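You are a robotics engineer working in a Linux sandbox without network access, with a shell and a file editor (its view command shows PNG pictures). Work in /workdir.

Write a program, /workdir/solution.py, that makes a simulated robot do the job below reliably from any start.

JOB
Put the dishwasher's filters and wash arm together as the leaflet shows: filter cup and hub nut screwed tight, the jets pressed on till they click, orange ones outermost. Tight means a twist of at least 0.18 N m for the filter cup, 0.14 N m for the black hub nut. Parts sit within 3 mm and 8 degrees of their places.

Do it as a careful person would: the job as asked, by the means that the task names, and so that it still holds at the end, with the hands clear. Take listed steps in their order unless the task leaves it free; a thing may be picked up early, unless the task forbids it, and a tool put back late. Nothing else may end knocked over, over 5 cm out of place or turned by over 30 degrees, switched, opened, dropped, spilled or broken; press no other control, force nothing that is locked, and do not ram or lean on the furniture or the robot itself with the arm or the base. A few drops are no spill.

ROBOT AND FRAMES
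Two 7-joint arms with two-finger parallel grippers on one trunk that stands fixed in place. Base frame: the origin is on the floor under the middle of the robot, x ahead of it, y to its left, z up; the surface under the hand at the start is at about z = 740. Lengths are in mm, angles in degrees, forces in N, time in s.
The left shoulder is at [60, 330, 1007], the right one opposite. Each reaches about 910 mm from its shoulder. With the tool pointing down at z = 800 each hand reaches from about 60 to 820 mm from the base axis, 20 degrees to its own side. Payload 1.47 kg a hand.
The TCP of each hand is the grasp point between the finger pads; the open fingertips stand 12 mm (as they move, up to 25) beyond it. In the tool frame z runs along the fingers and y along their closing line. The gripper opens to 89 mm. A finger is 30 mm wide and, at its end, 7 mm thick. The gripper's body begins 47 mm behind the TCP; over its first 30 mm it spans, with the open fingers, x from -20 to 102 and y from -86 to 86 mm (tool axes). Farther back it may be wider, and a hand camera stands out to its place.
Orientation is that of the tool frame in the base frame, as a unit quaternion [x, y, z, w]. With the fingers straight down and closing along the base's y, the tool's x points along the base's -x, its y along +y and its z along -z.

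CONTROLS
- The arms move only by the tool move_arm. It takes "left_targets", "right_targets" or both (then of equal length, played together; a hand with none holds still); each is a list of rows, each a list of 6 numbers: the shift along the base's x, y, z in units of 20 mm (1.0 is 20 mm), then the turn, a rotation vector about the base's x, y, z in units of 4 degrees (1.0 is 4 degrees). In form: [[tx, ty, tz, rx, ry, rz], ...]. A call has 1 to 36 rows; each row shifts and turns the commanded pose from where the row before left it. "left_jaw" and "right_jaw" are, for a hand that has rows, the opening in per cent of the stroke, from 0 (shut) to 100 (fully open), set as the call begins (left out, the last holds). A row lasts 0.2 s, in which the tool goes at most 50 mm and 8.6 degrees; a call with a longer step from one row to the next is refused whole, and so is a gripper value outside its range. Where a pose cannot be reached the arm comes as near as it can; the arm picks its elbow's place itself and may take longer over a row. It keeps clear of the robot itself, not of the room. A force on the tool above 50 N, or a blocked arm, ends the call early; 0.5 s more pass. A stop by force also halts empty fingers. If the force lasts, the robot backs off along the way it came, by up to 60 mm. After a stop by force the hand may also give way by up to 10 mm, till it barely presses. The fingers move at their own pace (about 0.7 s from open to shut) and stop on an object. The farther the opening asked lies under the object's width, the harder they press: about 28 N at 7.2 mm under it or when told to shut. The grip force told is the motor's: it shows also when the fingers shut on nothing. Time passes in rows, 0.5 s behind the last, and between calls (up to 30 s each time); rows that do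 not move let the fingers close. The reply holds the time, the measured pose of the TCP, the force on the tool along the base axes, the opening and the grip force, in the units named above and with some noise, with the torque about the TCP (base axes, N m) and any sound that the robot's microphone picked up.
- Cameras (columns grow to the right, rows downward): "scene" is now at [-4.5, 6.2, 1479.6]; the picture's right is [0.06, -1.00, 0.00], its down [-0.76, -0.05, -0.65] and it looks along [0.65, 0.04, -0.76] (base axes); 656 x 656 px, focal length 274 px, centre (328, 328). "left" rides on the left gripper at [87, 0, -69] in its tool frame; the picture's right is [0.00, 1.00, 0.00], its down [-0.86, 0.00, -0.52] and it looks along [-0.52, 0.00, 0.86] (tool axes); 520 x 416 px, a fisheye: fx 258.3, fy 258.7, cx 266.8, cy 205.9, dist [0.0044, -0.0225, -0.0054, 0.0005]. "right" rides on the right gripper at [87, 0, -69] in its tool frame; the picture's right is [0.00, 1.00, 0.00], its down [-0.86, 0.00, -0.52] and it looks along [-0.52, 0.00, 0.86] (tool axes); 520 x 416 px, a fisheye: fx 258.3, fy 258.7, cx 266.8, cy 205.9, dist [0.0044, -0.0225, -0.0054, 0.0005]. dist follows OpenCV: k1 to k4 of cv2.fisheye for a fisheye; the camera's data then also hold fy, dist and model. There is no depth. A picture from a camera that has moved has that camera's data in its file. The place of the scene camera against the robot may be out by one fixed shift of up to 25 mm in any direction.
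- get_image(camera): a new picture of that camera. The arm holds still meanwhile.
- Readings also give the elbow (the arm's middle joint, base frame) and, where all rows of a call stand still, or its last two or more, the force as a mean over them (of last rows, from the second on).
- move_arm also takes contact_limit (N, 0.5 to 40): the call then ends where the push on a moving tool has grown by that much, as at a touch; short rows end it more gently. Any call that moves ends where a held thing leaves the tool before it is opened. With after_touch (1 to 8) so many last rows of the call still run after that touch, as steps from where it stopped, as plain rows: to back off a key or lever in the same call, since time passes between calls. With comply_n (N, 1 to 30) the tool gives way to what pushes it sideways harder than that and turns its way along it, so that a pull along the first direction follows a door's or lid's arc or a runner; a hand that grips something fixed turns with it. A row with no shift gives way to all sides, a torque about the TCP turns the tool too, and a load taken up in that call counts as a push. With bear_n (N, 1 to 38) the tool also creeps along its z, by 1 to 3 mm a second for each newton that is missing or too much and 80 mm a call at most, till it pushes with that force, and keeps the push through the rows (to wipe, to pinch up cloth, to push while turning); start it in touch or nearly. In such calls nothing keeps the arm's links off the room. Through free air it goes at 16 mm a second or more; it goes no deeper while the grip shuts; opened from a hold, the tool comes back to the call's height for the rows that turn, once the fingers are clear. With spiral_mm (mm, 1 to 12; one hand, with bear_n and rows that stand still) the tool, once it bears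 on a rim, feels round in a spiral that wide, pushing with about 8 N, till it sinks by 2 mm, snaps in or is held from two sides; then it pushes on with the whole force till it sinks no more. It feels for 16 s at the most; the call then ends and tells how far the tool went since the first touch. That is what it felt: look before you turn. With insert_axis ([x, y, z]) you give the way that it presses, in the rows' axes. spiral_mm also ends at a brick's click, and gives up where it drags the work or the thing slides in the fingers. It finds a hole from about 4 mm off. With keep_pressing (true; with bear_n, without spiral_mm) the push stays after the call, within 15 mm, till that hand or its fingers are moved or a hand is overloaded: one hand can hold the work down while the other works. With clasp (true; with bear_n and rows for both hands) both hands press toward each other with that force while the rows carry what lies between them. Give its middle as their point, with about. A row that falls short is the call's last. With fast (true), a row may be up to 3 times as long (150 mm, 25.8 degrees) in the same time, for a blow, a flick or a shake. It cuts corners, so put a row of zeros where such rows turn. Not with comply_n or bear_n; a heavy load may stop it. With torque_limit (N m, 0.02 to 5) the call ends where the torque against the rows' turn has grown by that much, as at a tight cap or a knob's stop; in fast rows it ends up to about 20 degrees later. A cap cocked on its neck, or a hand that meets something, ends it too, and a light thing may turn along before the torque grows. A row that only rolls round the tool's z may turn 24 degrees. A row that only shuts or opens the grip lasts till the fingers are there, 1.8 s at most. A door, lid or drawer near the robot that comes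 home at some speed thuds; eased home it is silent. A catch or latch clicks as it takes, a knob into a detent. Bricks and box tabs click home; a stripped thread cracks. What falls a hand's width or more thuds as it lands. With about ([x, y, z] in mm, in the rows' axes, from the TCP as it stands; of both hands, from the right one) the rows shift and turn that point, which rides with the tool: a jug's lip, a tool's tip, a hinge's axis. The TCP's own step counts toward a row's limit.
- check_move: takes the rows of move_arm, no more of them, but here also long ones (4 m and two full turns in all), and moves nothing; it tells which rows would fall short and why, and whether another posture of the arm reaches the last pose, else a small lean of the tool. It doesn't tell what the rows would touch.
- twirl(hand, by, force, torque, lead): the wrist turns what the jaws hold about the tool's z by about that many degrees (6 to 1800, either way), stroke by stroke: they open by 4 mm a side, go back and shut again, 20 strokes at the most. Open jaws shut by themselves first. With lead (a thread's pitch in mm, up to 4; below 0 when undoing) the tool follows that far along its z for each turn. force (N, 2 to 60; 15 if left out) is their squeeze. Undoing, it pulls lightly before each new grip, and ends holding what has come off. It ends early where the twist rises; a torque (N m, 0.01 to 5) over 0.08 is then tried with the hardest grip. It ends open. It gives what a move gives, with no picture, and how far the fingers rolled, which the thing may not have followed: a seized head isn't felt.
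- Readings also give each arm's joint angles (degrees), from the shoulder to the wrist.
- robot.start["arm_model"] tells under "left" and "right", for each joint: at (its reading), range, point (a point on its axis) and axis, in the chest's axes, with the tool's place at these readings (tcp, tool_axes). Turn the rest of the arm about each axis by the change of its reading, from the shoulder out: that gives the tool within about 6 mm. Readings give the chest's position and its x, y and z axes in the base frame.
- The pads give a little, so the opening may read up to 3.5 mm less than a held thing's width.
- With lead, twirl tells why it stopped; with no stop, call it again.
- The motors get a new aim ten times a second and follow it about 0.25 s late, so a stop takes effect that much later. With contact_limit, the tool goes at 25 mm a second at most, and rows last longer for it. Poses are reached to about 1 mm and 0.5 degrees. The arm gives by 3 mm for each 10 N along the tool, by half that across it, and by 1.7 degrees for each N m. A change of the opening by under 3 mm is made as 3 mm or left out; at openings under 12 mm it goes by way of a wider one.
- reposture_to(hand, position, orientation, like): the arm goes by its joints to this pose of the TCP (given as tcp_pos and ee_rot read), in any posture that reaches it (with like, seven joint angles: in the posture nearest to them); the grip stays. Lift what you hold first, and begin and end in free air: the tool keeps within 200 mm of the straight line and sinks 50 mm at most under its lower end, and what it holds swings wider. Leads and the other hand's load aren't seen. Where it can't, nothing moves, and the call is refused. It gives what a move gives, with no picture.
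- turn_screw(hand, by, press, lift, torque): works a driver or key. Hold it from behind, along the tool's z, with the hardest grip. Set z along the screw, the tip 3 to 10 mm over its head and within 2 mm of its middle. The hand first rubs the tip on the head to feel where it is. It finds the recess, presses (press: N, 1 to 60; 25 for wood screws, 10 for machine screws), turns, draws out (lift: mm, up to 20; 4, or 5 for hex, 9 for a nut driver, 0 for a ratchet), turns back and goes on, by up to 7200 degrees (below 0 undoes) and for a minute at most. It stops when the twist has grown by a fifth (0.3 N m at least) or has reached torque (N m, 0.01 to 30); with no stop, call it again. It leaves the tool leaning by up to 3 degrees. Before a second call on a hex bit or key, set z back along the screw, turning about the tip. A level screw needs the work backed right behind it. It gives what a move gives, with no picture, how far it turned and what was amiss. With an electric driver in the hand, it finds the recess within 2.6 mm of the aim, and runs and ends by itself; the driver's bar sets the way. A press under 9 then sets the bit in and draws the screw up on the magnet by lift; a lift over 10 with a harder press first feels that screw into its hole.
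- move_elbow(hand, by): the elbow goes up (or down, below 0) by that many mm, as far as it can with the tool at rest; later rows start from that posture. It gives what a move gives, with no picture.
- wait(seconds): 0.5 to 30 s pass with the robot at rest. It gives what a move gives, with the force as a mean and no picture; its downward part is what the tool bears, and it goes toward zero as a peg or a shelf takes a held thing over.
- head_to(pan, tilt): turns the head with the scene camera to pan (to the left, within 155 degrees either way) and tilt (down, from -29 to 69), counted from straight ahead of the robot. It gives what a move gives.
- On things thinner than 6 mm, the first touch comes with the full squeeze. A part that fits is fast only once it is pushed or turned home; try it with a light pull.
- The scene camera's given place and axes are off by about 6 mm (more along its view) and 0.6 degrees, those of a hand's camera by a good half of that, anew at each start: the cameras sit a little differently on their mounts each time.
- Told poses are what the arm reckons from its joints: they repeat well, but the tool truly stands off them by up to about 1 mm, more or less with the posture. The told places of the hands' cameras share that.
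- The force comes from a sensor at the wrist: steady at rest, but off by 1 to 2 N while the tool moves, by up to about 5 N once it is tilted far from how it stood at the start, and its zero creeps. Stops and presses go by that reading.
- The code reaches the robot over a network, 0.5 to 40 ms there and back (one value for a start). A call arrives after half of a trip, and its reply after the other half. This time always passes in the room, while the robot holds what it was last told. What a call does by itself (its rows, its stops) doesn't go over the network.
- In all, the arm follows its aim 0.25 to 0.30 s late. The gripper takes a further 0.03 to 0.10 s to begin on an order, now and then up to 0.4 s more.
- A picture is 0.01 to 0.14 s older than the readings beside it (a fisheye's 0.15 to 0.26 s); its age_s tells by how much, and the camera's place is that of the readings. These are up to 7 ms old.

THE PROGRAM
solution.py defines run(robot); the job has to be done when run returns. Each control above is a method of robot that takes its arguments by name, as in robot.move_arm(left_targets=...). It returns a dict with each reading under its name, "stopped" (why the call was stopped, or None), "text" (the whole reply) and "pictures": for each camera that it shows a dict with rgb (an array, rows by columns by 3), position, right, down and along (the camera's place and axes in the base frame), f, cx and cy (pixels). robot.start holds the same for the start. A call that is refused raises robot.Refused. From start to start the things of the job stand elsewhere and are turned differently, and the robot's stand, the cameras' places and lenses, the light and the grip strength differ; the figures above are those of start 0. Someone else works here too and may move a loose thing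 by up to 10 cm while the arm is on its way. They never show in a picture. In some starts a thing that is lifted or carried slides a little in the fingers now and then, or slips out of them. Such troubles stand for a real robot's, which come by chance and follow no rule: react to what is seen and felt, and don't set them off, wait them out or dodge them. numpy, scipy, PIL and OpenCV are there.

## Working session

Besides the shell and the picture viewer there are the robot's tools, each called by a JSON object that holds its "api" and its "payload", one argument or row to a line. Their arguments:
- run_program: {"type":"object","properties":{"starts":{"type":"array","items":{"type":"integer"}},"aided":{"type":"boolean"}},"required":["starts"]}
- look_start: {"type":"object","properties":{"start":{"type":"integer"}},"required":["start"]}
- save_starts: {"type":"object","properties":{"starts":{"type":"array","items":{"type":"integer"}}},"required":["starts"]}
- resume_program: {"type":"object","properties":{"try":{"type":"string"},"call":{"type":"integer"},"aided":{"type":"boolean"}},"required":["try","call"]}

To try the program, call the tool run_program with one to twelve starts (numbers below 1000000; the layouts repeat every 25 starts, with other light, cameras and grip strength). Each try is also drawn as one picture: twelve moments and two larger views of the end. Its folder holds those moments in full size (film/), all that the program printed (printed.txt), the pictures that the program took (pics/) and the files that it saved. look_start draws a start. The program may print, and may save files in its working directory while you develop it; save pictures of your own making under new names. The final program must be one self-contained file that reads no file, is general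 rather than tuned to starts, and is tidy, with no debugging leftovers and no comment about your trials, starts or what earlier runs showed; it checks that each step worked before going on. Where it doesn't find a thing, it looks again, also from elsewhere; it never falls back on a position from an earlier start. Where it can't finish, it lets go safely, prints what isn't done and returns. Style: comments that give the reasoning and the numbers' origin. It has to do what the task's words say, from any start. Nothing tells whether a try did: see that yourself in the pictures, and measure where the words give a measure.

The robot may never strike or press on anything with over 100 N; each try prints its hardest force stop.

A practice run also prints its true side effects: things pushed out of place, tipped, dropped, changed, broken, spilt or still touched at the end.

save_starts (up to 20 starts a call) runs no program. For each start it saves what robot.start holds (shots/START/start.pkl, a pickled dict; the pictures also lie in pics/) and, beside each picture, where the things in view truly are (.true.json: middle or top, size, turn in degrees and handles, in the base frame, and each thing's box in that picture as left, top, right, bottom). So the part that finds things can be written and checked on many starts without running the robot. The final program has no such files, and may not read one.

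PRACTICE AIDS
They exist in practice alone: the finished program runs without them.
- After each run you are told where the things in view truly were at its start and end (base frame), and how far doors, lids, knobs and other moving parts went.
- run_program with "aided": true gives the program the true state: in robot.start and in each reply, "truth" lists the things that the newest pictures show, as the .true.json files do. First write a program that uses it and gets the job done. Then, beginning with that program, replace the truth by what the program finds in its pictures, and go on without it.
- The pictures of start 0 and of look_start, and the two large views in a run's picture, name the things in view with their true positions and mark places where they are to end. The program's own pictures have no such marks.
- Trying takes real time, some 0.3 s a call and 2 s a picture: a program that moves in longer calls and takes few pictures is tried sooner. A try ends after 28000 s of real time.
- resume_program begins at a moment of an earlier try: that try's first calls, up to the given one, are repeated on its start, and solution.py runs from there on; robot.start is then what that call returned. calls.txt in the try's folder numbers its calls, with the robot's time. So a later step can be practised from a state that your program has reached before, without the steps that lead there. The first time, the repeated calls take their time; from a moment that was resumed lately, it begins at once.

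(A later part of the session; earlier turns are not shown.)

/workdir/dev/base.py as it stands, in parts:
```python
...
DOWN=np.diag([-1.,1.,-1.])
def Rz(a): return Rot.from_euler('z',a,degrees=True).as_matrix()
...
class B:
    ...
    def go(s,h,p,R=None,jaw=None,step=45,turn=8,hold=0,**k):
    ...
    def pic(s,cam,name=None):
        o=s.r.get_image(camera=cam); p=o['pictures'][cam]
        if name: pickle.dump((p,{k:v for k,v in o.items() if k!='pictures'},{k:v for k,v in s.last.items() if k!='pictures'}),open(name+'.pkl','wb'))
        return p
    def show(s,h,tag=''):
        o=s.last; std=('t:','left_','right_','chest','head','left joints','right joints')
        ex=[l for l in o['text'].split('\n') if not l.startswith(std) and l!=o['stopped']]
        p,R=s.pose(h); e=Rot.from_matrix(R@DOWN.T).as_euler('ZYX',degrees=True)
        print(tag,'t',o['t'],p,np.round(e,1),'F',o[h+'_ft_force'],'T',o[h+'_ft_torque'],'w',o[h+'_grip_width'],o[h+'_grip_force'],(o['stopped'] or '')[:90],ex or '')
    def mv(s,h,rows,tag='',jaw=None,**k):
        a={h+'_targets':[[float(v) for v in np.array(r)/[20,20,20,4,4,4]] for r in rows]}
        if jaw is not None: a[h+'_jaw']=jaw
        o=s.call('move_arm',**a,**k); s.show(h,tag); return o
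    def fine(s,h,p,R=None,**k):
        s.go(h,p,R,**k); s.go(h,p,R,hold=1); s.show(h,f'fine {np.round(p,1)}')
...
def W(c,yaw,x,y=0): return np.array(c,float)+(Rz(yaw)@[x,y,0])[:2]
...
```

```bash
cd /workdir; cut -c1-2500 runs/010*/printed.txt | head -14
```

```text
[{'name': 'dishwasher sump', 'centre': [469.0, -7.0, 796.0], 'size': [179.0, 120.0, 112.0], 'yaw': 143.0, 'tilt': 0, 'foot_top_z': [740.0, 852.0]}, {'name': 'steel filter screen', 'centre': [478.0, -14.0, 790.0], 'size': [140.0, 108.0, 20.0], 'yaw': 143.0, 'tilt': 0, 'foot_top_z': [780.0, 800.0]}, {'name': 'blue strainer', 'centre': [655.0, 44.0, 754.0], 'size': [40.0, 40.0, 29.0], 'yaw': 30.0, 'tilt': 0, 'foot_top_z': [740.0, 769.0]}, {'name': 'green bearing ring', 'centre': [752.0, 309.0, 744.0], 'size': [28.0, 27.0, 9.0], 'yaw': -174.0, 'tilt': 0, 'foot_top_z': [740.0, 749.0]}, {'name': 'white wash arm', 'centre': [633.0, -201.0, 751.0], 'size': [278.0, 44.0, 23.0], 'yaw': -88.0, 'tilt': 0, 'foot_top_z': [740.0, 763.0]}, {'name': 'filter cup', 'centre': [508.0, -36.0, 775.0], 'size': [48.0, 48.0, 40.0], 'yaw': -35.0, 'tilt': 0, 'foot_top_z': [755.0, 795.0]}, {'name': 'black hub nut', 'centre': [715.0, -183.0, 749.0], 'size': [32.0, 32.0, 19.0], 'yaw': -39.0, 'tilt': 0, 'foot_top_z': [740.0, 759.0]}, {'name': 'yellow jet', 'centre': [550.0, -320.0, 747.0], 'size': [18.0, 18.0, 15.0], 'yaw': 55.0, 'tilt': 0, 'foot_top_z': [740.0, 755.0]}, {'name': 'yellow jet', 'centre': [449.0, -183.0, 747.0], 'size': [18.0, 18.0, 15.0], 'yaw': 86.0, 'tilt': 0, 'foot_top_z': [740.0, 755.0]}, {'name': 'orange jet', 'centre': [340.0, -204.0, 747.0], 'size': [22.0, 22.0, 15.0], 'yaw': 9.0, 'tilt': 0, 'foot_top_z': [740.0, 755.0]}, {'name': 'orange jet', 'centre': [552.0, -160.0, 747.0], 'size': [22.0, 22.0, 15.0], 'yaw': 130.0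, 'tilt': 0, 'foot_top_z': [740.0, 755.0]}, {'name': 'leaflet', 'centre': [865.0, 46.0, 873.0], 'size': [420.0, 193.0, 265.0], 'yaw': -90.0, 'tilt': 0, 'foot_top_z': [740.0, 1005.0]}]
up t 69.4 [508.3 -35.7 806. ] [-171.7   -0.     0.2] F [0.3, 0.1, -0.1] T [-0.01, 0.05, 0.0] w 58.8 0.1  
shut t 71.0 [508.3 -36.  806. ] [-171.7   -0.     0.2] F [0.2, 0.1, -0.1] T [0.02, 0.06, -0.02] w 46.8 27.8  
step0 t 71.8 [508.3 -36.  806. ] [-172.7   -0.     0.2] F [0.7, 0.3, -0.4] T [-0.03, 0.12, 0.03] w 46.8 27.8  
step1 t 72.5 [508.3 -36.  806. ] [-173.7   -0.     0.2] F [0.3, 0.0, -0.2] T [0.02, 0.05, 0.03] w 46.8 27.6  
step2 t 73.3 [508.3 -36.  806. ] [-174.7   -0.     0.2] F [0.3, 0.1, -0.4] T [0.02, 0.06, 0.03] w 46.8 27.9  
step3 t 74.1 [508.3 -36.  805.9] [-175.8   -0.     0.2] F [0.6, 0.0, -0.3] T [0.02, 0.11, 0.03] w 46.8 27.8  
step4 t 74.9 [508.3 -36.  805.9] [-176.6   -0.     0.2] F [0.5, 0.3, -0.1] T [-0.01, 0.09, 0.03] w 46.8 27.7  
step5 t 75.7 [508.3 -36.  805.9] [-177.6   -0.     0.2] F [0.4, 0.2, -0.1] T [-0.02, 0.07, 0.01] w 46.8 27.1  
step6 t 76.5 [508.3 -36.  805.9] [-178.5   -0.     0.2] F [0.6, 0.4, -0.1] T [-0.04, 0.1, 0.03] w 46.8 27.1  
step7 t 77.2 [508.3 -36.  805.9] [-179.5   -0.     0.2] F [0.9, -0.3, -0.1] T [0.05, 0.13, 0.0] w 46.8 27.2  
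step8 t 78.0 [508.3 -36.  805.9] [180.    0.    0.1] F [0.8, -0.2, -0.3] T [0.03, 0.13, 0.03] w 46.8 27.4  
step9 t 78.8 [508.3 -36.  805.9] [179.5   0.    0.1] F [0.9, -0.1, -0.6] T [0.04, 0.14, 0.03] w 46.8 27.5  
step10 t 79.6 [508.3 -36.  805.9] [178.7   0.    0.1] F [0.8, -0.1, -0.4] T [0.05, 0.12, -0.01] w 46.8 28.0  
```

```bash
cd /workdir; cat dev/base.py > solution.py; cat >> solution.py <<'E'
def run(robot):
    b=B(robot); h='left'
    b.mv(h,[[0,0,4.5,0,0,0]],'up',jaw=66)
    for k in range(8):
        b.mv(h,[Z],'shut',jaw=0)
        for i in range(18):
            o=b.mv(h,[[0,0,0,0,0,-5]],f'step{k}.{i}')
            if o[h+'_ft_torque'][2]>.07: break
        else:
            b.mv(h,[Z],'open',jaw=66)
            b.mv(h,[[0,0,0,0,0,22.5]]*4,'back')
            print([t for t in b.r.get_image(camera='left').get('truth') if 'cup' in t['name']])
            continue
        break
    for i in range(40):
        o=b.mv(h,[[0,0,0,0,0,-1]],f'fine{i}')
E
```

```text
(no output)
```

{"api": "resume_program", "payload": {
  "try": "runs/009_start8",
  "call": 45,
  "aided": true
}}

```text
start 8: the program ran to its end; ended at 118 s after 60 calls; force stops 0; side effects: sa cup is still touched; picture: runs/011_start8/film.png
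truly, at the start (base frame, mm): dishwasher sump middle [469.0, -7.0, 796.0], turned 143.0 degrees; steel filter screen middle [489.0, 233.0, 750.0], turned -106.0 degrees; blue strainer middle [655.0, 44.0, 754.0], turned 30.0 degrees; green bearing ring middle [752.0, 309.0, 744.0], turned -174.0 degrees; white wash arm middle [633.0, -201.0, 751.0], turned -88.0 degrees; filter cup middle [576.0, 366.0, 760.0], turned 111.0 degrees; black hub nut middle [715.0, -183.0, 749.0], turned -39.0 degrees; yellow jet middle [550.0, -320.0, 747.0], turned 55.0 degrees; yellow jet middle [449.0, -183.0, 747.0], turned 86.0 degrees; orange jet middle [340.0, -204.0, 747.0], turned 9.0 degrees; orange jet middle [552.0, -160.0, 747.0], turned 130.0 degrees
truly, at the end (base frame, mm): dishwasher sump middle [493.0, 11.0, 796.0], turned 107.0 degrees; steel filter screen middle [496.0, 0.0, 790.0], turned 106.0 degrees; blue strainer middle [655.0, 44.0, 754.0], turned 30.0 degrees; white wash arm middle [633.0, -201.0, 751.0], turned -88.0 degrees; filter cup middle [507.0, -36.0, 774.0], turned -165.0 degrees; black hub nut middle [715.0, -183.0, 749.0], turned -39.0 degrees; yellow jet middle [550.0, -320.0, 747.0], turned 55.0 degrees; yellow jet middle [449.0, -183.0, 747.0], turned 86.0 degrees; orange jet middle [340.0, -204.0, 747.0], turned 9.0 degrees; orange jet middle [552.0, -160.0, 747.0], turned 130.0 degrees; leaflet middle [865.0, 46.0, 873.0], turned -90.0 degrees
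27.8  
fine17 t 99.5 [507.1 -35.6 806. ] [80.6  0.1  0.2] F [-2.6, -0.4, -0.3] T [-0.18, -0.44, 0.12] w 46.8 27.9  
fine18 t 100.3 [507.4 -35.5 806. ] [79.4  0.   0.2] F [-1.8, -1.3, -0.7] T [0.01, -0.15, 0.18] w 46.8 27.9  
fine19 t 101.1 [507.9 -35.9 805.9] [78.7  0.1  0.2] F [-4.1, 1.8, 0.0] T [-0.22, -0.3, 0.14] w 46.8 28.1  
fine20 t 101.8 [507.6 -35.9 805.8] [77.7  0.3  0.1] F [-0.9, -2.4, -2.7] T [-0.1, -0.12, 0.16] w 46.8 27.3  
fine21 t 102.7 [508.  -35.8 805.8] [76.5  0.   0.2] F [-2.2, -1.2, -0.3] T [0.32, 0.62, 0.21] w 46.3 27.6  
fine22 t 103.5 [507.5 -35.6 805.7] [75.6  0.1  0.1] F [-3.6, 1.2, -0.2] T [-0.22, -0.4, 0.16] w 46.8 27.9  
fine23 t 104.3 [508.  -35.8 805.7] [74.5  0.2 -0. ] F [-1.1, -1.7, -1.7] T [-0.04, 0.18, 0.1] w 46.8 27.8  
fine24 t 105.1 [507.5 -35.9 805.7] [73.7  0.2 -0. ] F [-4.1, 2.0, -0.5] T [-0.23, -0.3, 0.18] w 46.8 27.9  
fine25 t 105.8 [508.  -36.  805.6] [72.6  0.2 -0. ] F [-2.3, 0.7, -0.8] T [0.0, 0.02, 0.27] w 46.8 27.8  
fine26 t 106.6 [507.7 -35.9 805.6] [71.4 -0.1 -0.1] F [-0.1, -1.1, -3.4] T [-0.24, -0.11, 0.01] w 46.3 27.5  
fine27 t 107.4 [507.2 -36.1 805.5] [70.7 -0.1 -0.1] F [-1.7, 0.1, -1.8] T [-0.36, -0.35, 0.11] w 46.3 27.7  
fine28 t 108.2 [508.1 -35.6 805.7] [69.5  0.1 -0.1] F [-1.0, -1.8, -3.2] T [-0.2, -0.08, 0.15] w 46.8 27.5  
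fine29 t 109.0 [507.9 -35.5 805.7] [68.7  0.1 -0.1] F [-2.2, -0.9, -0.9] T [-0.02, -0.11, 0.23] w 46.8 27.9  
fine30 t 109.8 [508.2 -35.6 805.7] [67.6  0.1 -0.2] F [-1.1, -0.1, -0.3] T [0.23, 0.44, 0.24] w 46.8 27.9  
fine31 t 110.6 [507.9 -35.8 805.7] [66.6 -0.1 -0.2] F [-1.3, -1.3, -1.8] T [0.09, -0.03, 0.22] w 46.8 27.8  
fine32 t 111.4 [507.6 -35.7 805.7] [65.5  0.  -0.3] F [-0.9, -0.7, -0.4] T [0.1, 0.44, 0.24] w 46.8 27.4  
fine33 t 112.4 [508.1 -35.8 805.7] [64.6 -0.  -0.2] F [-2.6, 0.7, -1.4] T [-0.43, -0.25, 0.06] w 46.8 27.4  
fine34 t 113.2 [507.7 -35.6 805.7] [63.5  0.  -0.3] F [-2.9, 1.5, -0.2] T [-0.34, -0.25, 0.13] w 46.8 27.6  
fine35 t 114.2 [508.1 -35.7 805.8] [62.5  0.  -0.3] F [-2.2, 1.1, -0.6] T [-0.43, -0.28, 0.09] w 46.8 27.9  
fine36 t 115.0 [508.1 -35.4 805.8] [61.5  0.2 -0.1] F [-2.9, 2.4, -0.7] T [-0.43, -0.29, 0.12] w 46.8 27.6  
fine37 t 115.7 [507.8 -35.7 805.7] [60.5 -0.  -0.2] F [-1.9, 0.7, -1.0] T [0.03, 0.0, 0.3] w 46.3 27.6  
fine38 t 116.9 [508.  -35.6 805.7] [59.3 -0.  -0.2] F [-2.9, 2.6, -0.3] T [-0.39, -0.21, 0.13] w 46.3 28.1  
fine39 t 117.7 [507.4 -35.5 805.7] [58.5  0.  -0.3] F [-1.2, 0.2, -2.6] T [-0.52, -0.32, 0.08] w 46.3 27.4
```

```bash
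cd /workdir; cut -c1-200 runs/011*/printed.txt | awk 'NR%3==0 || /fine|name/' | head -90
```

```text
step0.0 t 71.8 [508.4 -36.  808.2] [-176.8   -0.     0.1] F [1.0, 0.2, 0.1] T [-0.01, 0.12, 0.0] w 46.8 27.3  
step0.3 t 74.1 [508.4 -36.  808. ] [168.3   0.    0.1] F [0.8, 0.3, -0.8] T [0.0, 0.12, 0.03] w 46.8 27.4  
step0.6 t 76.5 [508.8 -36.2 807.6] [153.2   0.    0.1] F [0.2, 0.1, 0.0] T [-0.07, 0.08, 0.02] w 46.8 27.9  
step0.9 t 78.8 [508.8 -36.2 807.5] [138.3   0.    0.1] F [0.9, 0.2, -0.6] T [-0.02, 0.14, 0.03] w 46.8 27.4  
step0.12 t 81.2 [508.8 -36.3 807.3] [123.2  -0.1   0.1] F [0.4, -0.1, -0.5] T [-0.04, 0.1, 0.03] w 46.8 28.2  
step0.15 t 83.5 [508.5 -36.4 807.1] [108.6  -0.1   0.1] F [0.3, 0.1, -0.4] T [-0.01, 0.08, 0.01] w 46.3 27.8  
fine0 t 85.8 [508.  -36.6 807. ] [97.4 -0.2  0.2] F [2.4, -2.9, -0.2] T [0.04, 0.0, 0.02] w 46.3 27.6  
fine1 t 86.6 [507.7 -36.4 807. ] [96.5 -0.3  0.3] F [-0.9, -0.5, -0.4] T [0.15, 0.78, 0.04] w 46.3 27.9  
fine2 t 87.4 [507.5 -36.5 807. ] [95.7 -0.3  0.1] F [-1.1, -0.6, -0.2] T [0.06, 0.9, 0.12] w 46.3 27.3  
fine3 t 88.2 [507.2 -36.2 807. ] [94.6 -0.2  0.3] F [-3.6, 1.3, -0.5] T [-0.13, -0.42, 0.17] w 46.3 27.7  
fine4 t 89.0 [506.7 -36.3 807. ] [93.5 -0.2  0.2] F [-3.1, 0.2, -0.4] T [-0.15, -0.52, 0.13] w 46.3 28.1  
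fine5 t 89.8 [506.9 -36.4 807. ] [92.8 -0.3  0.2] F [-4.4, 1.1, -0.5] T [0.07, 0.43, 0.06] w 46.3 27.6  
fine6 t 90.5 [506.8 -36.2 806.9] [91.8 -0.4  0.2] F [-3.3, 1.3, -0.6] T [0.07, 0.5, 0.18] w 46.3 27.7  
fine7 t 91.3 [506.9 -36.2 806.9] [90.8 -0.3  0.3] F [-5.9, 1.7, -0.2] T [-0.23, -0.54, 0.21] w 46.3 27.7  
fine8 t 92.1 [506.8 -35.9 806.8] [89.7 -0.1  0.2] F [-4.1, 0.7, -0.2] T [-0.17, -0.36, 0.25] w 46.3 28.0  
fine9 t 92.9 [507.4 -35.9 806.7] [88.7 -0.2  0.3] F [-2.9, -1.6, -0.3] T [0.16, 0.21, 0.36] w 46.3 27.7  
fine10 t 93.7 [507.4 -35.8 806.7] [87.7 -0.2  0.2] F [-2.1, -1.3, -0.2] T [0.17, 0.84, 0.32] w 46.3 27.7  
fine11 t 94.6 [507.6 -35.9 806.5] [86.7 -0.4  0.3] F [-1.1, -0.7, -0.3] T [0.23, 0.61, 0.24] w 46.3 27.6  
fine12 t 95.6 [507.6 -35.7 806.4] [85.6 -0.1  0.2] F [-1.9, 0.4, -0.3] T [-0.12, -0.04, 0.13] w 46.3 27.5  
fine13 t 96.4 [507.7 -35.9 806.3] [84.8 -0.3  0.2] F [-2.6, 2.1, -0.6] T [0.06, 0.53, 0.13] w 46.3 28.0  
fine14 t 97.2 [507.6 -36.  806.2] [83.5 -0.3  0.2] F [-0.2, -2.1, -1.6] T [-0.11, -0.16, 0.09] w 46.3 28.4  
fine15 t 97.9 [507.3 -36.1 806.1] [82.9 -0.4  0.3] F [-2.4, 0.1, -0.6] T [-0.01, 0.33, 0.3] w 46.3 27.6  
fine16 t 98.7 [507.1 -35.8 806.1] [81.5  0.   0.2] F [-3.9, 0.1, -0.3] T [-0.23, -0.52, 0.09] w 46.8 27.8  
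fine17 t 99.5 [507.1 -35.6 806. ] [80.6  0.1  0.2] F [-2.6, -0.4, -0.3] T [-0.18, -0.44, 0.12] w 46.8 27.9  
fine18 t 100.3 [507.4 -35.5 806. ] [79.4  0.   0.2] F [-1.8, -1.3, -0.7] T [0.01, -0.15, 0.18] w 46.8 27.9  
fine19 t 101.1 [507.9 -35.9 805.9] [78.7  0.1  0.2] F [-4.1, 1.8, 0.0] T [-0.22, -0.3, 0.14] w 46.8 28.1  
fine20 t 101.8 [507.6 -35.9 805.8] [77.7  0.3  0.1] F [-0.9, -2.4, -2.7] T [-0.1, -0.12, 0.16] w 46.8 27.3  
fine21 t 102.7 [508.  -35.8 805.8] [76.5  0.   0.2] F [-2.2, -1.2, -0.3] T [0.32, 0.62, 0.21] w 46.3 27.6  
fine22 t 103.5 [507.5 -35.6 805.7] [75.6  0.1  0.1] F [-3.6, 1.2, -0.2] T [-0.22, -0.4, 0.16] w 46.8 27.9  
fine23 t 104.3 [508.  -35.8 805.7] [74.5  0.2 -0. ] F [-1.1, -1.7, -1.7] T [-0.04, 0.18, 0.1] w 46.8 27.8  
fine24 t 105.1 [507.5 -35.9 805.7] [73.7  0.2 -0. ] F [-4.1, 2.0, -0.5] T [-0.23, -0.3, 0.18] w 46.8 27.9  
fine25 t 105.8 [508.  -36.  805.6] [72.6  0.2 -0. ] F [-2.3, 0.7, -0.8] T [0.0, 0.02, 0.27] w 46.8 27.8  
fine26 t 106.6 [507.7 -35.9 805.6] [71.4 -0.1 -0.1] F [-0.1, -1.1, -3.4] T [-0.24, -0.11, 0.01] w 46.3 27.5  
fine27 t 107.4 [507.2 -36.1 805.5] [70.7 -0.1 -0.1] F [-1.7, 0.1, -1.8] T [-0.36, -0.35, 0.11] w 46.3 27.7  
fine28 t 108.2 [508.1 -35.6 805.7] [69.5  0.1 -0.1] F [-1.0, -1.8, -3.2] T [-0.2, -0.08, 0.15] w 46.8 27.5  
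fine29 t 109.0 [507.9 -35.5 805.7] [68.7  0.1 -0.1] F [-2.2, -0.9, -0.9] T [-0.02, -0.11, 0.23] w 46.8 27.9  
fine30 t 109.8 [508.2 -35.6 805.7] [67.6  0.1 -0.2] F [-1.1, -0.1, -0.3] T [0.23, 0.44, 0.24] w 46.8 27.9  
fine31 t 110.6 [507.9 -35.8 805.7] [66.6 -0.1 -0.2] F [-1.3, -1.3, -1.8] T [0.09, -0.03, 0.22] w 46.8 27.8  
fine32 t 111.4 [507.6 -35.7 805.7] [65.5  0.  -0.3] F [-0.9, -0.7, -0.4] T [0.1, 0.44, 0.24] w 46.8 27.4  
fine33 t 112.4 [508.1 -35.8 805.7] [64.6 -0.  -0.2] F [-2.6, 0.7, -1.4] T [-0.43, -0.25, 0.06] w 46.8 27.4  
fine34 t 113.2 [507.7 -35.6 805.7] [63.5  0.  -0.3] F [-2.9, 1.5, -0.2] T [-0.34, -0.25, 0.13] w 46.8 27.6  
fine35 t 114.2 [508.1 -35.7 805.8] [62.5  0.  -0.3] F [-2.2, 1.1, -0.6] T [-0.43, -0.28, 0.09] w 46.8 27.9  
fine36 t 115.0 [508.1 -35.4 805.8] [61.5  0.2 -0.1] F [-2.9, 2.4, -0.7] T [-0.43, -0.29, 0.12] w 46.8 27.6  
fine37 t 115.7 [507.8 -35.7 805.7] [60.5 -0.  -0.2] F [-1.9, 0.7, -1.0] T [0.03, 0.0, 0.3] w 46.3 27.6  
fine38 t 116.9 [508.  -35.6 805.7] [59.3 -0.  -0.2] F [-2.9, 2.6, -0.3] T [-0.39, -0.21, 0.13] w 46.3 28.1  
fine39 t 117.7 [507.4 -35.5 805.7] [58.5  0.  -0.3] F [-1.2, 0.2, -2.6] T [-0.52, -0.32, 0.08] w 46.3 27.4  
```

```bash
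cd /workdir; cat dev/base.py > solution.py; cat >> solution.py <<'E'
def run(robot):
    b=B(robot); h='left'
    def tr(): print([(t['name'],t['centre'],t['yaw']) for t in b.r.get_image(camera='left').get('truth') if t['name'].split()[-1] in('cup','sump','screen')])
    b.mv(h,[[0,0,5,0,0,0]],'up',jaw=66)
    b.mv(h,[Z],'shut',jaw=0)
    b.mv(h,[[0,0,0,0,0,-7.5]]*8,'turn')
    b.mv(h,[Z],'open',jaw=66)
    b.mv(h,[[0,0,0,0,0,20]]*3,'back')
    b.mv(h,[Z],'shut',jaw=0); tr()
    for i in range(4): b.mv(h,[[0,0,0,0,0,-5]],'s',bear_n=15,keep_pressing=True)
    for i in range(45):
        o=b.mv(h,[[0,0,0,0,0,-1]],f'fine{i}',bear_n=15,keep_pressing=True)
        if i%10==9: tr()
    b.mv(h,[Z],'open',jaw=66); b.mv(h,[[0,0,30,0,0,0]]*3,'up'); tr()
E
```

```text
(no output)
```

{"api": "resume_program", "payload": {
  "try": "runs/009_start8",
  "call": 45,
  "aided": true
}}

```text
start 8: the program ran to its end; ended at 119 s after 63 calls; force stops 0; side effects: none; picture: runs/012_start8/film.png
truly, at the start (base frame, mm): dishwasher sump middle [469.0, -7.0, 796.0], turned 143.0 degrees; steel filter screen middle [489.0, 233.0, 750.0], turned -106.0 degrees; blue strainer middle [655.0, 44.0, 754.0], turned 30.0 degrees; green bearing ring middle [752.0, 309.0, 744.0], turned -174.0 degrees; white wash arm middle [633.0, -201.0, 751.0], turned -88.0 degrees; filter cup middle [576.0, 366.0, 760.0], turned 111.0 degrees; black hub nut middle [715.0, -183.0, 749.0], turned -39.0 degrees; yellow jet middle [550.0, -320.0, 747.0], turned 55.0 degrees; yellow jet middle [449.0, -183.0, 747.0], turned 86.0 degrees; orange jet middle [340.0, -204.0, 747.0], turned 9.0 degrees; orange jet middle [552.0, -160.0, 747.0], turned 130.0 degrees
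truly, at the end (base frame, mm): dishwasher sump middle [469.0, -7.0, 796.0], turned 143.0 degrees; steel filter screen middle [478.0, -14.0, 790.0], turned 143.0 degrees; blue strainer middle [655.0, 44.0, 754.0], turned 30.0 degrees; green bearing ring middle [752.0, 309.0, 744.0], turned -174.0 degrees; white wash arm middle [633.0, -201.0, 751.0], turned -88.0 degrees; filter cup middle [508.0, -36.0, 774.0], turned -129.0 degrees; black hub nut middle [715.0, -183.0, 749.0], turned -39.0 degrees; yellow jet middle [550.0, -320.0, 747.0], turned 55.0 degrees; yellow jet middle [449.0, -183.0, 747.0], turned 86.0 degrees; orange jet middle [340.0, -204.0, 747.0], turned 9.0 degrees; orange jet middle [552.0, -160.0, 747.0], turned 130.0 degrees; leaflet middle [865.0, 46.0, 873.0], turned -90.0 degrees
.3  -0.1] F [-1.3, 1.7, 15.1] T [0.04, 0.23, 0.75] w 48.0 28.1  
fine29 t 103.7 [511.3 -38.4 805.4] [139.9   0.3   0. ] F [-0.8, 0.9, 13.3] T [0.04, 0.21, 0.87] w 48.0 28.0  
[('dishwasher sump', [469.0, -7.0, 796.0], 143.0), ('steel filter screen', [478.0, -14.0, 790.0], 143.0), ('filter cup', [508.0, -36.0, 774.0], -129.0)]
fine30 t 104.6 [511.2 -38.4 805.4] [138.7   0.4  -0. ] F [-2.3, 1.5, 15.8] T [0.24, 0.12, 0.74] w 48.0 28.0  
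fine31 t 105.3 [511.2 -38.4 805.4] [137.9   0.6  -0.1] F [-2.2, 1.9, 15.8] T [0.17, 0.29, 0.8] w 48.0 28.1  
fine32 t 106.1 [511.2 -38.6 805.2] [136.7   0.4  -0. ] F [-0.7, 0.9, 13.5] T [0.07, 0.25, 0.7] w 47.5 27.8  
fine33 t 106.9 [511.3 -38.8 805.2] [135.7   0.4  -0.2] F [-0.7, -0.1, 14.5] T [0.08, 0.21, 0.67] w 47.5 28.0  
fine34 t 107.7 [511.7 -39.2 805.4] [134.2   0.2  -0.1] F [-0.5, -0.2, 14.5] T [0.06, 0.21, 0.58] w 47.5 27.9  
fine35 t 108.5 [511.8 -39.4 805.5] [133.2   0.2  -0.1] F [-0.6, 0.2, 14.6] T [0.05, 0.19, 0.56] w 47.5 28.1  
fine36 t 109.2 [511.8 -39.6 805.5] [132.2   0.5  -0.1] F [-1.2, 0.7, 16.3] T [0.1, 0.24, 0.52] w 47.3 28.1  
fine37 t 110.0 [511.9 -39.7 805.5] [131.5   0.4  -0. ] F [0.0, -1.6, 14.5] T [0.12, 0.19, 0.56] w 47.3 28.0  
fine38 t 110.8 [511.8 -39.8 805.5] [130.1   0.5  -0.1] F [-0.5, -1.1, 16.2] T [0.14, 0.25, 0.43] w 47.3 27.7  
fine39 t 111.6 [511.8 -39.9 805.5] [129.3   0.3   0. ] F [0.0, -1.5, 14.4] T [0.11, 0.22, 0.43] w 46.8 27.6  
[('dishwasher sump', [469.0, -7.0, 796.0], 143.0), ('steel filter screen', [478.0, -14.0, 790.0], 143.0), ('filter cup', [508.0, -36.0, 774.0], -129.0)]
fine40 t 112.4 [511.7 -40.  805.6] [127.8   0.3  -0.2] F [-0.4, -1.5, 14.1] T [0.11, 0.17, 0.36] w 46.8 28.0  
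fine41 t 113.2 [511.7 -40.1 805.6] [127.3   0.3  -0.2] F [-1.0, -1.1, 15.7] T [0.13, 0.19, 0.53] w 46.8 28.2  
fine42 t 114.0 [511.6 -40.2 805.6] [126.5   0.3  -0.2] F [-1.0, -1.1, 15.6] T [0.14, 0.21, 0.71] w 46.3 27.8  
fine43 t 114.8 [511.6 -40.3 805.6] [125.7   0.5  -0.1] F [-0.5, -1.4, 15.3] T [0.14, 0.23, 0.84] w 46.3 28.0  
fine44 t 115.5 [511.5 -40.3 805.6] [124.8   0.4  -0.1] F [-0.6, -1.9, 13.9] T [0.16, 0.18, 0.92] w 46.3 27.3  
open t 117.5 [510.8 -40.  804. ] [123.3   0.4  -0.2] F [0.2, -1.2, 12.3] T [0.09, 0.32, 0.02] w 54.5 3.1  
up t 118.7 [508.5 -35.6 884. ] [123.4  -0.1   0.1] F [0.8, 0.1, -0.8] T [-0.01, 0.13, 0.0] w 58.8 0.1  
[('dishwasher sump', [469.0, -7.0, 796.0], 143.0), ('steel filter screen', [478.0, -14.0, 790.0], 143.0), ('filter cup', [508.0, -36.0, 774.0], -129.0)]
```

```bash
cd /workdir; cut -c1-200 runs/012*/printed.txt | head -36
```

```text
up t 69.4 [508.2 -35.6 808. ] [-171.7   -0.     0.1] F [0.2, 0.4, -0.6] T [-0.06, 0.05, 0.0] w 58.8 0.1  
shut t 71.0 [508.4 -36.  808.4] [-171.7   -0.     0.2] F [0.1, 0.3, -0.3] T [-0.04, 0.04, 0.0] w 46.8 27.8  
turn t 73.2 [508.5 -36.4 807.7] [128.3  -0.    0.3] F [0.6, 0.5, -0.3] T [-0.03, 0.08, 0.01] w 46.8 27.7  
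open t 74.3 [508.4 -36.4 808.1] [128.3  -0.    0.3] F [0.9, 0.2, -0.3] T [-0.03, 0.14, 0.0] w 58.8 0.1  
back t 75.5 [508.6 -36.5 808.5] [-171.7   -0.2    0.1] F [0.7, 0.1, -0.1] T [-0.02, 0.11, 0.01] w 58.8 0.1  
shut t 77.1 [508.5 -36.2 808.7] [-171.6   -0.2   -0. ] F [0.6, 0.2, -0.4] T [-0.05, 0.1, 0.02] w 46.8 27.5  
[('dishwasher sump', [469.0, -7.0, 796.0], 143.0), ('steel filter screen', [478.0, -14.0, 790.0], 143.0), ('filter cup', [508.0, -36.0, 774.0], -95.0)]
s t 77.9 [508.6 -36.2 808.6] [-176.4   -0.2   -0. ] F [-3.9, 3.6, 10.1] T [0.14, 0.25, 0.02] w 46.8 27.9  
s t 78.7 [508.6 -36.2 808.6] [178.3  -0.2   0. ] F [-5.4, 5.0, 13.4] T [0.14, 0.31, 0.05] w 46.8 28.0  
s t 79.5 [508.6 -36.2 808.5] [173.6  -0.2   0. ] F [-6.5, 6.3, 15.1] T [0.1, 0.25, 0.04] w 46.8 28.7  
s t 80.2 [508.6 -36.2 808.4] [168.4  -0.2   0. ] F [-6.4, 5.6, 15.3] T [0.18, 0.32, 0.04] w 46.8 28.1  
fine0 t 81.0 [508.6 -36.2 808.4] [167.5  -0.2   0. ] F [-6.7, 5.5, 15.2] T [0.16, 0.29, 0.04] w 46.3 27.8  
fine1 t 81.8 [508.6 -36.2 808.4] [166.4  -0.2   0. ] F [-7.0, 5.6, 15.7] T [0.14, 0.25, 0.04] w 46.3 27.5  
fine2 t 82.6 [508.6 -36.2 808.4] [165.6  -0.2   0. ] F [-6.2, 5.0, 13.6] T [0.13, 0.2, 0.04] w 46.3 27.6  
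fine3 t 83.4 [508.6 -36.2 808.4] [164.4  -0.2   0. ] F [-7.0, 5.8, 15.6] T [0.15, 0.2, 0.04] w 46.3 28.3  
fine4 t 84.1 [508.6 -36.2 808.4] [163.4  -0.2   0. ] F [-6.8, 6.4, 15.5] T [0.09, 0.22, 0.04] w 46.3 28.1  
fine5 t 84.9 [508.6 -36.2 808.4] [162.5  -0.3   0.1] F [-6.1, 6.5, 15.5] T [0.1, 0.31, 0.02] w 46.3 27.3  
fine6 t 85.7 [508.6 -36.2 808.4] [161.4  -0.3   0.1] F [-6.2, 6.4, 15.4] T [0.12, 0.31, 0.04] w 46.3 27.3  
fine7 t 86.5 [508.6 -36.2 808.3] [160.3  -0.4  -0.1] F [-5.3, 5.3, 13.6] T [0.16, 0.29, 0.04] w 46.3 27.6  
fine8 t 87.3 [508.6 -36.2 808.3] [159.4  -0.3   0.1] F [-6.6, 6.0, 15.6] T [0.13, 0.24, 0.04] w 46.3 27.9  
fine9 t 88.0 [508.6 -36.2 808.3] [158.4  -0.2   0. ] F [-6.4, 6.1, 16.0] T [0.05, 0.38, 0.09] w 46.3 27.5  
[('dishwasher sump', [469.0, -7.0, 796.0], 143.0), ('steel filter screen', [478.0, -14.0, 790.0], 143.0), ('filter cup', [508.0, -36.0, 774.0], -125.0)]
fine10 t 88.9 [508.6 -36.2 808.3] [157.7  -0.2   0. ] F [-6.4, 5.1, 14.4] T [0.16, 0.29, 0.06] w 46.3 27.5  
fine11 t 89.6 [508.6 -36.2 808.3] [156.9  -0.2   0. ] F [-6.8, 5.6, 15.8] T [0.0, 0.41, 0.24] w 46.3 27.9  
fine12 t 90.4 [508.7 -36.2 808.2] [156.1  -0.1   0. ] F [-6.2, 5.4, 14.1] T [-0.11, 0.41, 0.21] w 46.3 27.8  
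fine13 t 91.2 [508.7 -36.2 808.2] [155.4  -0.1   0. ] F [-7.3, 5.9, 16.2] T [0.17, 0.27, 0.58] w 46.3 27.5  
fine14 t 92.0 [508.7 -36.2 808.2] [154.6  -0.1   0.1] F [-6.6, 5.4, 13.8] T [0.15, 0.17, 0.64] w 46.8 28.2  
fine15 t 92.8 [509.  -36.3 808. ] [153.8  -0.1   0.2] F [-6.1, 5.5, 14.6] T [0.01, 0.31, 0.62] w 46.8 28.0  
fine16 t 93.5 [509.1 -36.4 807.5] [152.3  -0.    0.4] F [-4.5, 4.4, 13.9] T [0.16, 0.16, 0.55] w 46.8 28.3  
fine17 t 94.3 [509.3 -36.6 807.2] [151.4   0.1   0.2] F [-5.2, 5.1, 15.4] T [0.03, 0.25, 0.58] w 47.3 27.9  
fine18 t 95.1 [509.7 -36.7 806.7] [150.3   0.1   0.2] F [-3.6, 3.7, 12.5] T [-0.01, 0.3, 0.56] w 47.3 27.7  
fine19 t 95.9 [510.  -36.8 806.4] [149.1   0.3   0.3] F [-4.5, 3.2, 13.6] T [-0.01, 0.28, 0.53] w 47.5 27.4  
[('dishwasher sump', [469.0, -7.0, 796.0], 143.0), ('steel filter screen', [478.0, -14.0, 790.0], 143.0), ('filter cup', [508.0, -36.0, 774.0], -129.0)]
fine20 t 96.7 [509.9 -37.  806.2] [148.2   0.3   0. ] F [-3.0, 2.8, 13.1] T [0.01, 0.27, 0.49] w 47.5 27.6  
fine21 t 97.5 [510.  -37.1 805.8] [147.1   0.4   0. ] F [-3.7, 3.4, 14.4] T [-0.01, 0.22, 0.5] w 47.5 28.1  
fine22 t 98.3 [510.3 -37.2 805.5] [146.1   0.1  -0. ] F [-2.7, 2.7, 14.3] T [0.02, 0.23, 0.46] w 47.5 28.1  
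```

```bash
cd /workdir; tail -2 runs/012*/calls.txt; cat >> dev/base.py <<'E'
su=(478.7,-13.8); uy=143.05
def tr(b,*names):
    o=b.r.get_image(camera='scene')
    print([(t['name'],t['centre'],t['yaw'],t['tilt']) for t in o.get('truth',[]) if t['name'].split()[-1] in names])
E
cat dev/base.py > solution.py; cat >> solution.py <<'E'
def run(robot):
    b=B(robot); h='left'
    t=(655.1,44)
    b.go(h,(*t,890),Rz(29)@DOWN,jaw=30)
    b.fine(h,(*t,783)); b.mv(h,[Z],'shut',jaw=0)
    b.go(h,(*t,900),hold=2); b.show(h); b.pic(h,'b0')
    t=W(su,uy,-37)
    b.go(h,(*t,900),Rz(uy)@DOWN)
    b.fine(h,(*t,845)); b.pic(h,'b1')
    b.mv(h,[[0,0,-1.5,0,0,0]]*20,'down',contact_limit=4)
    b.mv(h,[Z]*3,'bear',bear_n=10)
    b.mv(h,[Z],'open',jaw=30); b.mv(h,[[0,0,30,0,0,0]]*3,'up'); b.pic(h,'b2')
    t=(752.4,309.7)
    b.go(h,(600,200,920),Rz(70)@DOWN,jaw=50)
    b.go(h,(*t,820),Rz(10)@DOWN,jaw=50)
    b.fine(h,(*t,766.5),Rz(10)@DOWN); b.mv(h,[Z],'shut',jaw=0)
    b.go(h,(650,250,900),hold=2); b.show(h); b.pic(h,'r0')
    t=W(su,uy,15)
    b.go(h,(*t,900),Rz(53)@DOWN)
    b.fine(h,(*t,884)); b.pic(h,'r1')
    b.mv(h,[[0,0,-1.5,0,0,0]]*36,'down',contact_limit=4)
    b.mv(h,[Z],'open',jaw=45); b.mv(h,[[0,0,30,0,0,0]]*3,'up'); b.pic(h,'r2')
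    b.go(h,(380,450,1000)); tr(b,'sump','strainer','ring')
    h='right'; t=(633.4,-201.9)
    b.go(h,(*t,860),Rz(-88)@DOWN,jaw=75)
    b.fine(h,(*t,766)); b.mv(h,[Z],'shut',jaw=0)
    b.go(h,(*t,900),hold=2); b.show(h); b.pic(h,'a0')
    t=W(su,uy,15)
    b.go(h,(*t,900),Rz(uy-180)@DOWN)
    b.fine(h,(*t,884)); b.pic(h,'a1')
    b.mv(h,[[0,0,-1.5,0,0,0]]*30,'down',contact_limit=4)
    b.mv(h,[Z],'open',jaw=65); b.mv(h,[[0,0,30,0,0,0]]*3,'up'); b.pic(h,'a2')
    t=(715.4,-183.8)
    b.go(h,(650,-200,930),Rz(0)@DOWN,jaw=55);  tr(b,'sump','arm')
    b.go(h,(*t,820))
    b.fine(h,(*t,769),Rz(0)@DOWN); b.mv(h,[Z],'shut',jaw=0)
    b.go(h,(680,-200,910),hold=2); b.show(h); b.pic(h,'n0')
    t=W(su,uy,15)
    b.go(h,(*t,910),Rz(20)@DOWN)
    b.fine(h,(*t,887)); b.pic(h,'n1')
    b.mv(h,[[0,0,-1.5,0,0,0]]*20,'down',contact_limit=4)
    done=False
    for k in range(6):
        for i in range(12):
            o=b.mv(h,[[0,0,0,0,0,-5]]*3,f'turn{k}.{i}',bear_n=4,torque_limit=.12)
            if o['stopped']: done=True; break
        if done: break
        b.mv(h,[Z],'open',jaw=48); b.mv(h,[[0,0,.15,0,0,22.5]]*8,'back'); b.mv(h,[Z],'shut',jaw=0); tr(b,'sump','arm','nut')
    tr(b,'sump','arm','nut')
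    for i in range(14):
        o=b.mv(h,[[0,0,0,0,0,-.7]],f'fine{i}',bear_n=12,keep_pressing=True)
        if o[h+'_ft_torque'][2]>.3: break
    b.mv(h,[Z],'open',jaw=48); b.mv(h,[[0,0,30,0,0,0]]*3,'up'); b.pic(h,'n2'); tr(b,'sump','arm','nut')
E
```

```text
107 118.7 s move_arm
108 118.7 s get_image
```

{"api": "resume_program", "payload": {
  "try": "runs/012_start8",
  "call": 108,
  "aided": true
}}

```text
start 8: the program ran to its end; ended at 322 s after 174 calls; force stops 0; side effects: none; picture: runs/013_start8/film.png
truly, at the start (base frame, mm): dishwasher sump middle [469.0, -7.0, 796.0], turned 143.0 degrees; steel filter screen middle [489.0, 233.0, 750.0], turned -106.0 degrees; blue strainer middle [655.0, 44.0, 754.0], turned 30.0 degrees; green bearing ring middle [752.0, 309.0, 744.0], turned -174.0 degrees; white wash arm middle [633.0, -201.0, 751.0], turned -88.0 degrees; filter cup middle [576.0, 366.0, 760.0], turned 111.0 degrees; black hub nut middle [715.0, -183.0, 749.0], turned -39.0 degrees; yellow jet middle [550.0, -320.0, 747.0], turned 55.0 degrees; yellow jet middle [449.0, -183.0, 747.0], turned 86.0 degrees; orange jet middle [340.0, -204.0, 747.0], turned 9.0 degrees; orange jet middle [552.0, -160.0, 747.0], turned 130.0 degrees
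truly, at the end (base frame, mm): dishwasher sump middle [470.0, -6.0, 796.0], turned 143.0 degrees; steel filter screen middle [478.0, -13.0, 790.0], turned 143.0 degrees; blue strainer middle [509.0, -34.0, 794.0], turned 144.0 degrees; green bearing ring middle [466.0, -4.0, 818.0], turned -126.0 degrees; white wash arm middle [467.0, -4.0, 834.0], turned -37.0 degrees; filter cup middle [508.0, -35.0, 774.0], turned -128.0 degrees; black hub nut middle [467.0, -4.0, 854.0], turned -24.0 degrees; yellow jet middle [550.0, -320.0, 747.0], turned 55.0 degrees; yellow jet middle [449.0, -183.0, 747.0], turned 86.0 degrees; orange jet middle [340.0, -204.0, 747.0], turned 9.0 degrees; orange jet middle [552.0, -160.0, 747.0], turned 130.0 degrees; leaflet middle [865.0, 46.0, 873.0], turned -90.0 degrees
pen t 305.2 [467.2  -4.8 870.8] [-160.1   -0.2    0.1] F [-0.1, -0.1, 0.0] T [0.02, -0.01, -0.01] w 42.5 0.1  
back t 307.4 [467.9  -4.8 870.4] [20.  -0.2  0.2] F [0.0, 0.1, 0.0] T [-0.02, 0.0, -0.01] w 42.5 0.1  
shut t 308.4 [467.6  -4.5 870.4] [20.  -0.2  0.2] F [0.1, 1.6, 0.3] T [0.0, 0.04, 0.01] w 31.7 27.8  
[('dishwasher sump', [470.0, -6.0, 796.0], 143.0, 0), ('white wash arm', [467.0, -4.0, 834.0], -37.0, 0), ('black hub nut', [467.0, -4.0, 854.0], -14.0, 0)]
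[('dishwasher sump', [470.0, -6.0, 796.0], 143.0, 0), ('white wash arm', [467.0, -4.0, 834.0], -37.0, 0), ('black hub nut', [467.0, -4.0, 854.0], -14.0, 0)]
fine0 t 309.3 [467.6  -4.4 870.4] [19.5 -0.3  0.2] F [-2.4, -2.7, 9.4] T [-0.04, 0.08, 0.02] w 31.7 27.5  
fine1 t 310.0 [467.6  -4.4 870.3] [18.8 -0.2  0.3] F [-2.7, -3.6, 11.7] T [-0.07, 0.08, 0.03] w 31.7 27.7  
fine2 t 310.8 [467.6  -4.4 870.3] [18.1 -0.3  0.3] F [-2.5, -3.5, 11.6] T [-0.06, 0.1, 0.02] w 31.7 28.2  
fine3 t 311.6 [467.6  -4.4 870.3] [17.5 -0.3  0.2] F [-2.3, -3.0, 11.9] T [-0.12, 0.1, 0.02] w 31.7 27.9  
fine4 t 312.4 [467.6  -4.4 870.3] [16.6 -0.3  0.2] F [-2.8, -3.7, 13.5] T [-0.14, 0.11, 0.02] w 31.7 27.5  
fine5 t 313.2 [467.6  -4.4 870.3] [16.  -0.4  0.2] F [-2.4, -3.1, 11.8] T [-0.09, 0.06, 0.02] w 31.7 27.7  
fine6 t 313.9 [467.6  -4.4 870.3] [15.4 -0.4  0.1] F [-2.1, -3.1, 11.8] T [-0.08, 0.11, 0.02] w 31.7 27.9  
fine7 t 314.7 [467.6  -4.4 870.3] [14.5 -0.2  0.1] F [-2.4, -3.4, 11.6] T [-0.07, 0.06, 0.0] w 31.7 28.1  
fine8 t 315.5 [467.6  -4.4 870.3] [14.  -0.4  0.1] F [-2.8, -3.9, 13.4] T [-0.11, 0.09, 0.02] w 31.7 28.1  
fine9 t 316.3 [467.6  -4.4 870.3] [13.  -0.2  0.1] F [-2.3, -3.1, 11.5] T [-0.09, 0.09, 0.03] w 31.7 27.0  
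fine10 t 317.1 [467.6  -4.4 870.3] [12.5 -0.4  0.1] F [-2.4, -3.1, 11.7] T [-0.1, 0.09, 0.02] w 31.7 27.8  
fine11 t 317.9 [467.7  -4.4 870.3] [11.7 -0.4  0.1] F [-2.5, -3.3, 11.6] T [-0.09, 0.07, 0.03] w 31.7 28.0  
fine12 t 318.6 [467.7  -4.4 870.3] [11.1 -0.4  0.1] F [-2.7, -4.3, 13.2] T [-0.08, 0.14, 0.02] w 31.7 27.8  
fine13 t 319.4 [467.7  -4.4 870.3] [10.3 -0.4  0.1] F [-2.3, -3.7, 11.7] T [-0.07, 0.12, 0.02] w 31.7 28.1  
open t 320.4 [467.8  -4.7 864.3] [10.3  0.1  0.1] F [0.1, 0.0, -0.1] T [0.0, 0.01, -0.01] w 42.5 0.1  
up t 321.6 [466.9  -5.2 954.3] [10.2 -0.1  0.2] F [0.1, 0.0, -0.3] T [0.0, 0.01, 0.0] w 42.5 0.0  
[('dishwasher sump', [470.0, -6.0, 796.0], 143.0, 0), ('white wash arm', [467.0, -4.0, 834.0], -37.0, 0), ('black hub nut', [467.0, -4.0, 854.0], -24.0, 0)]
```

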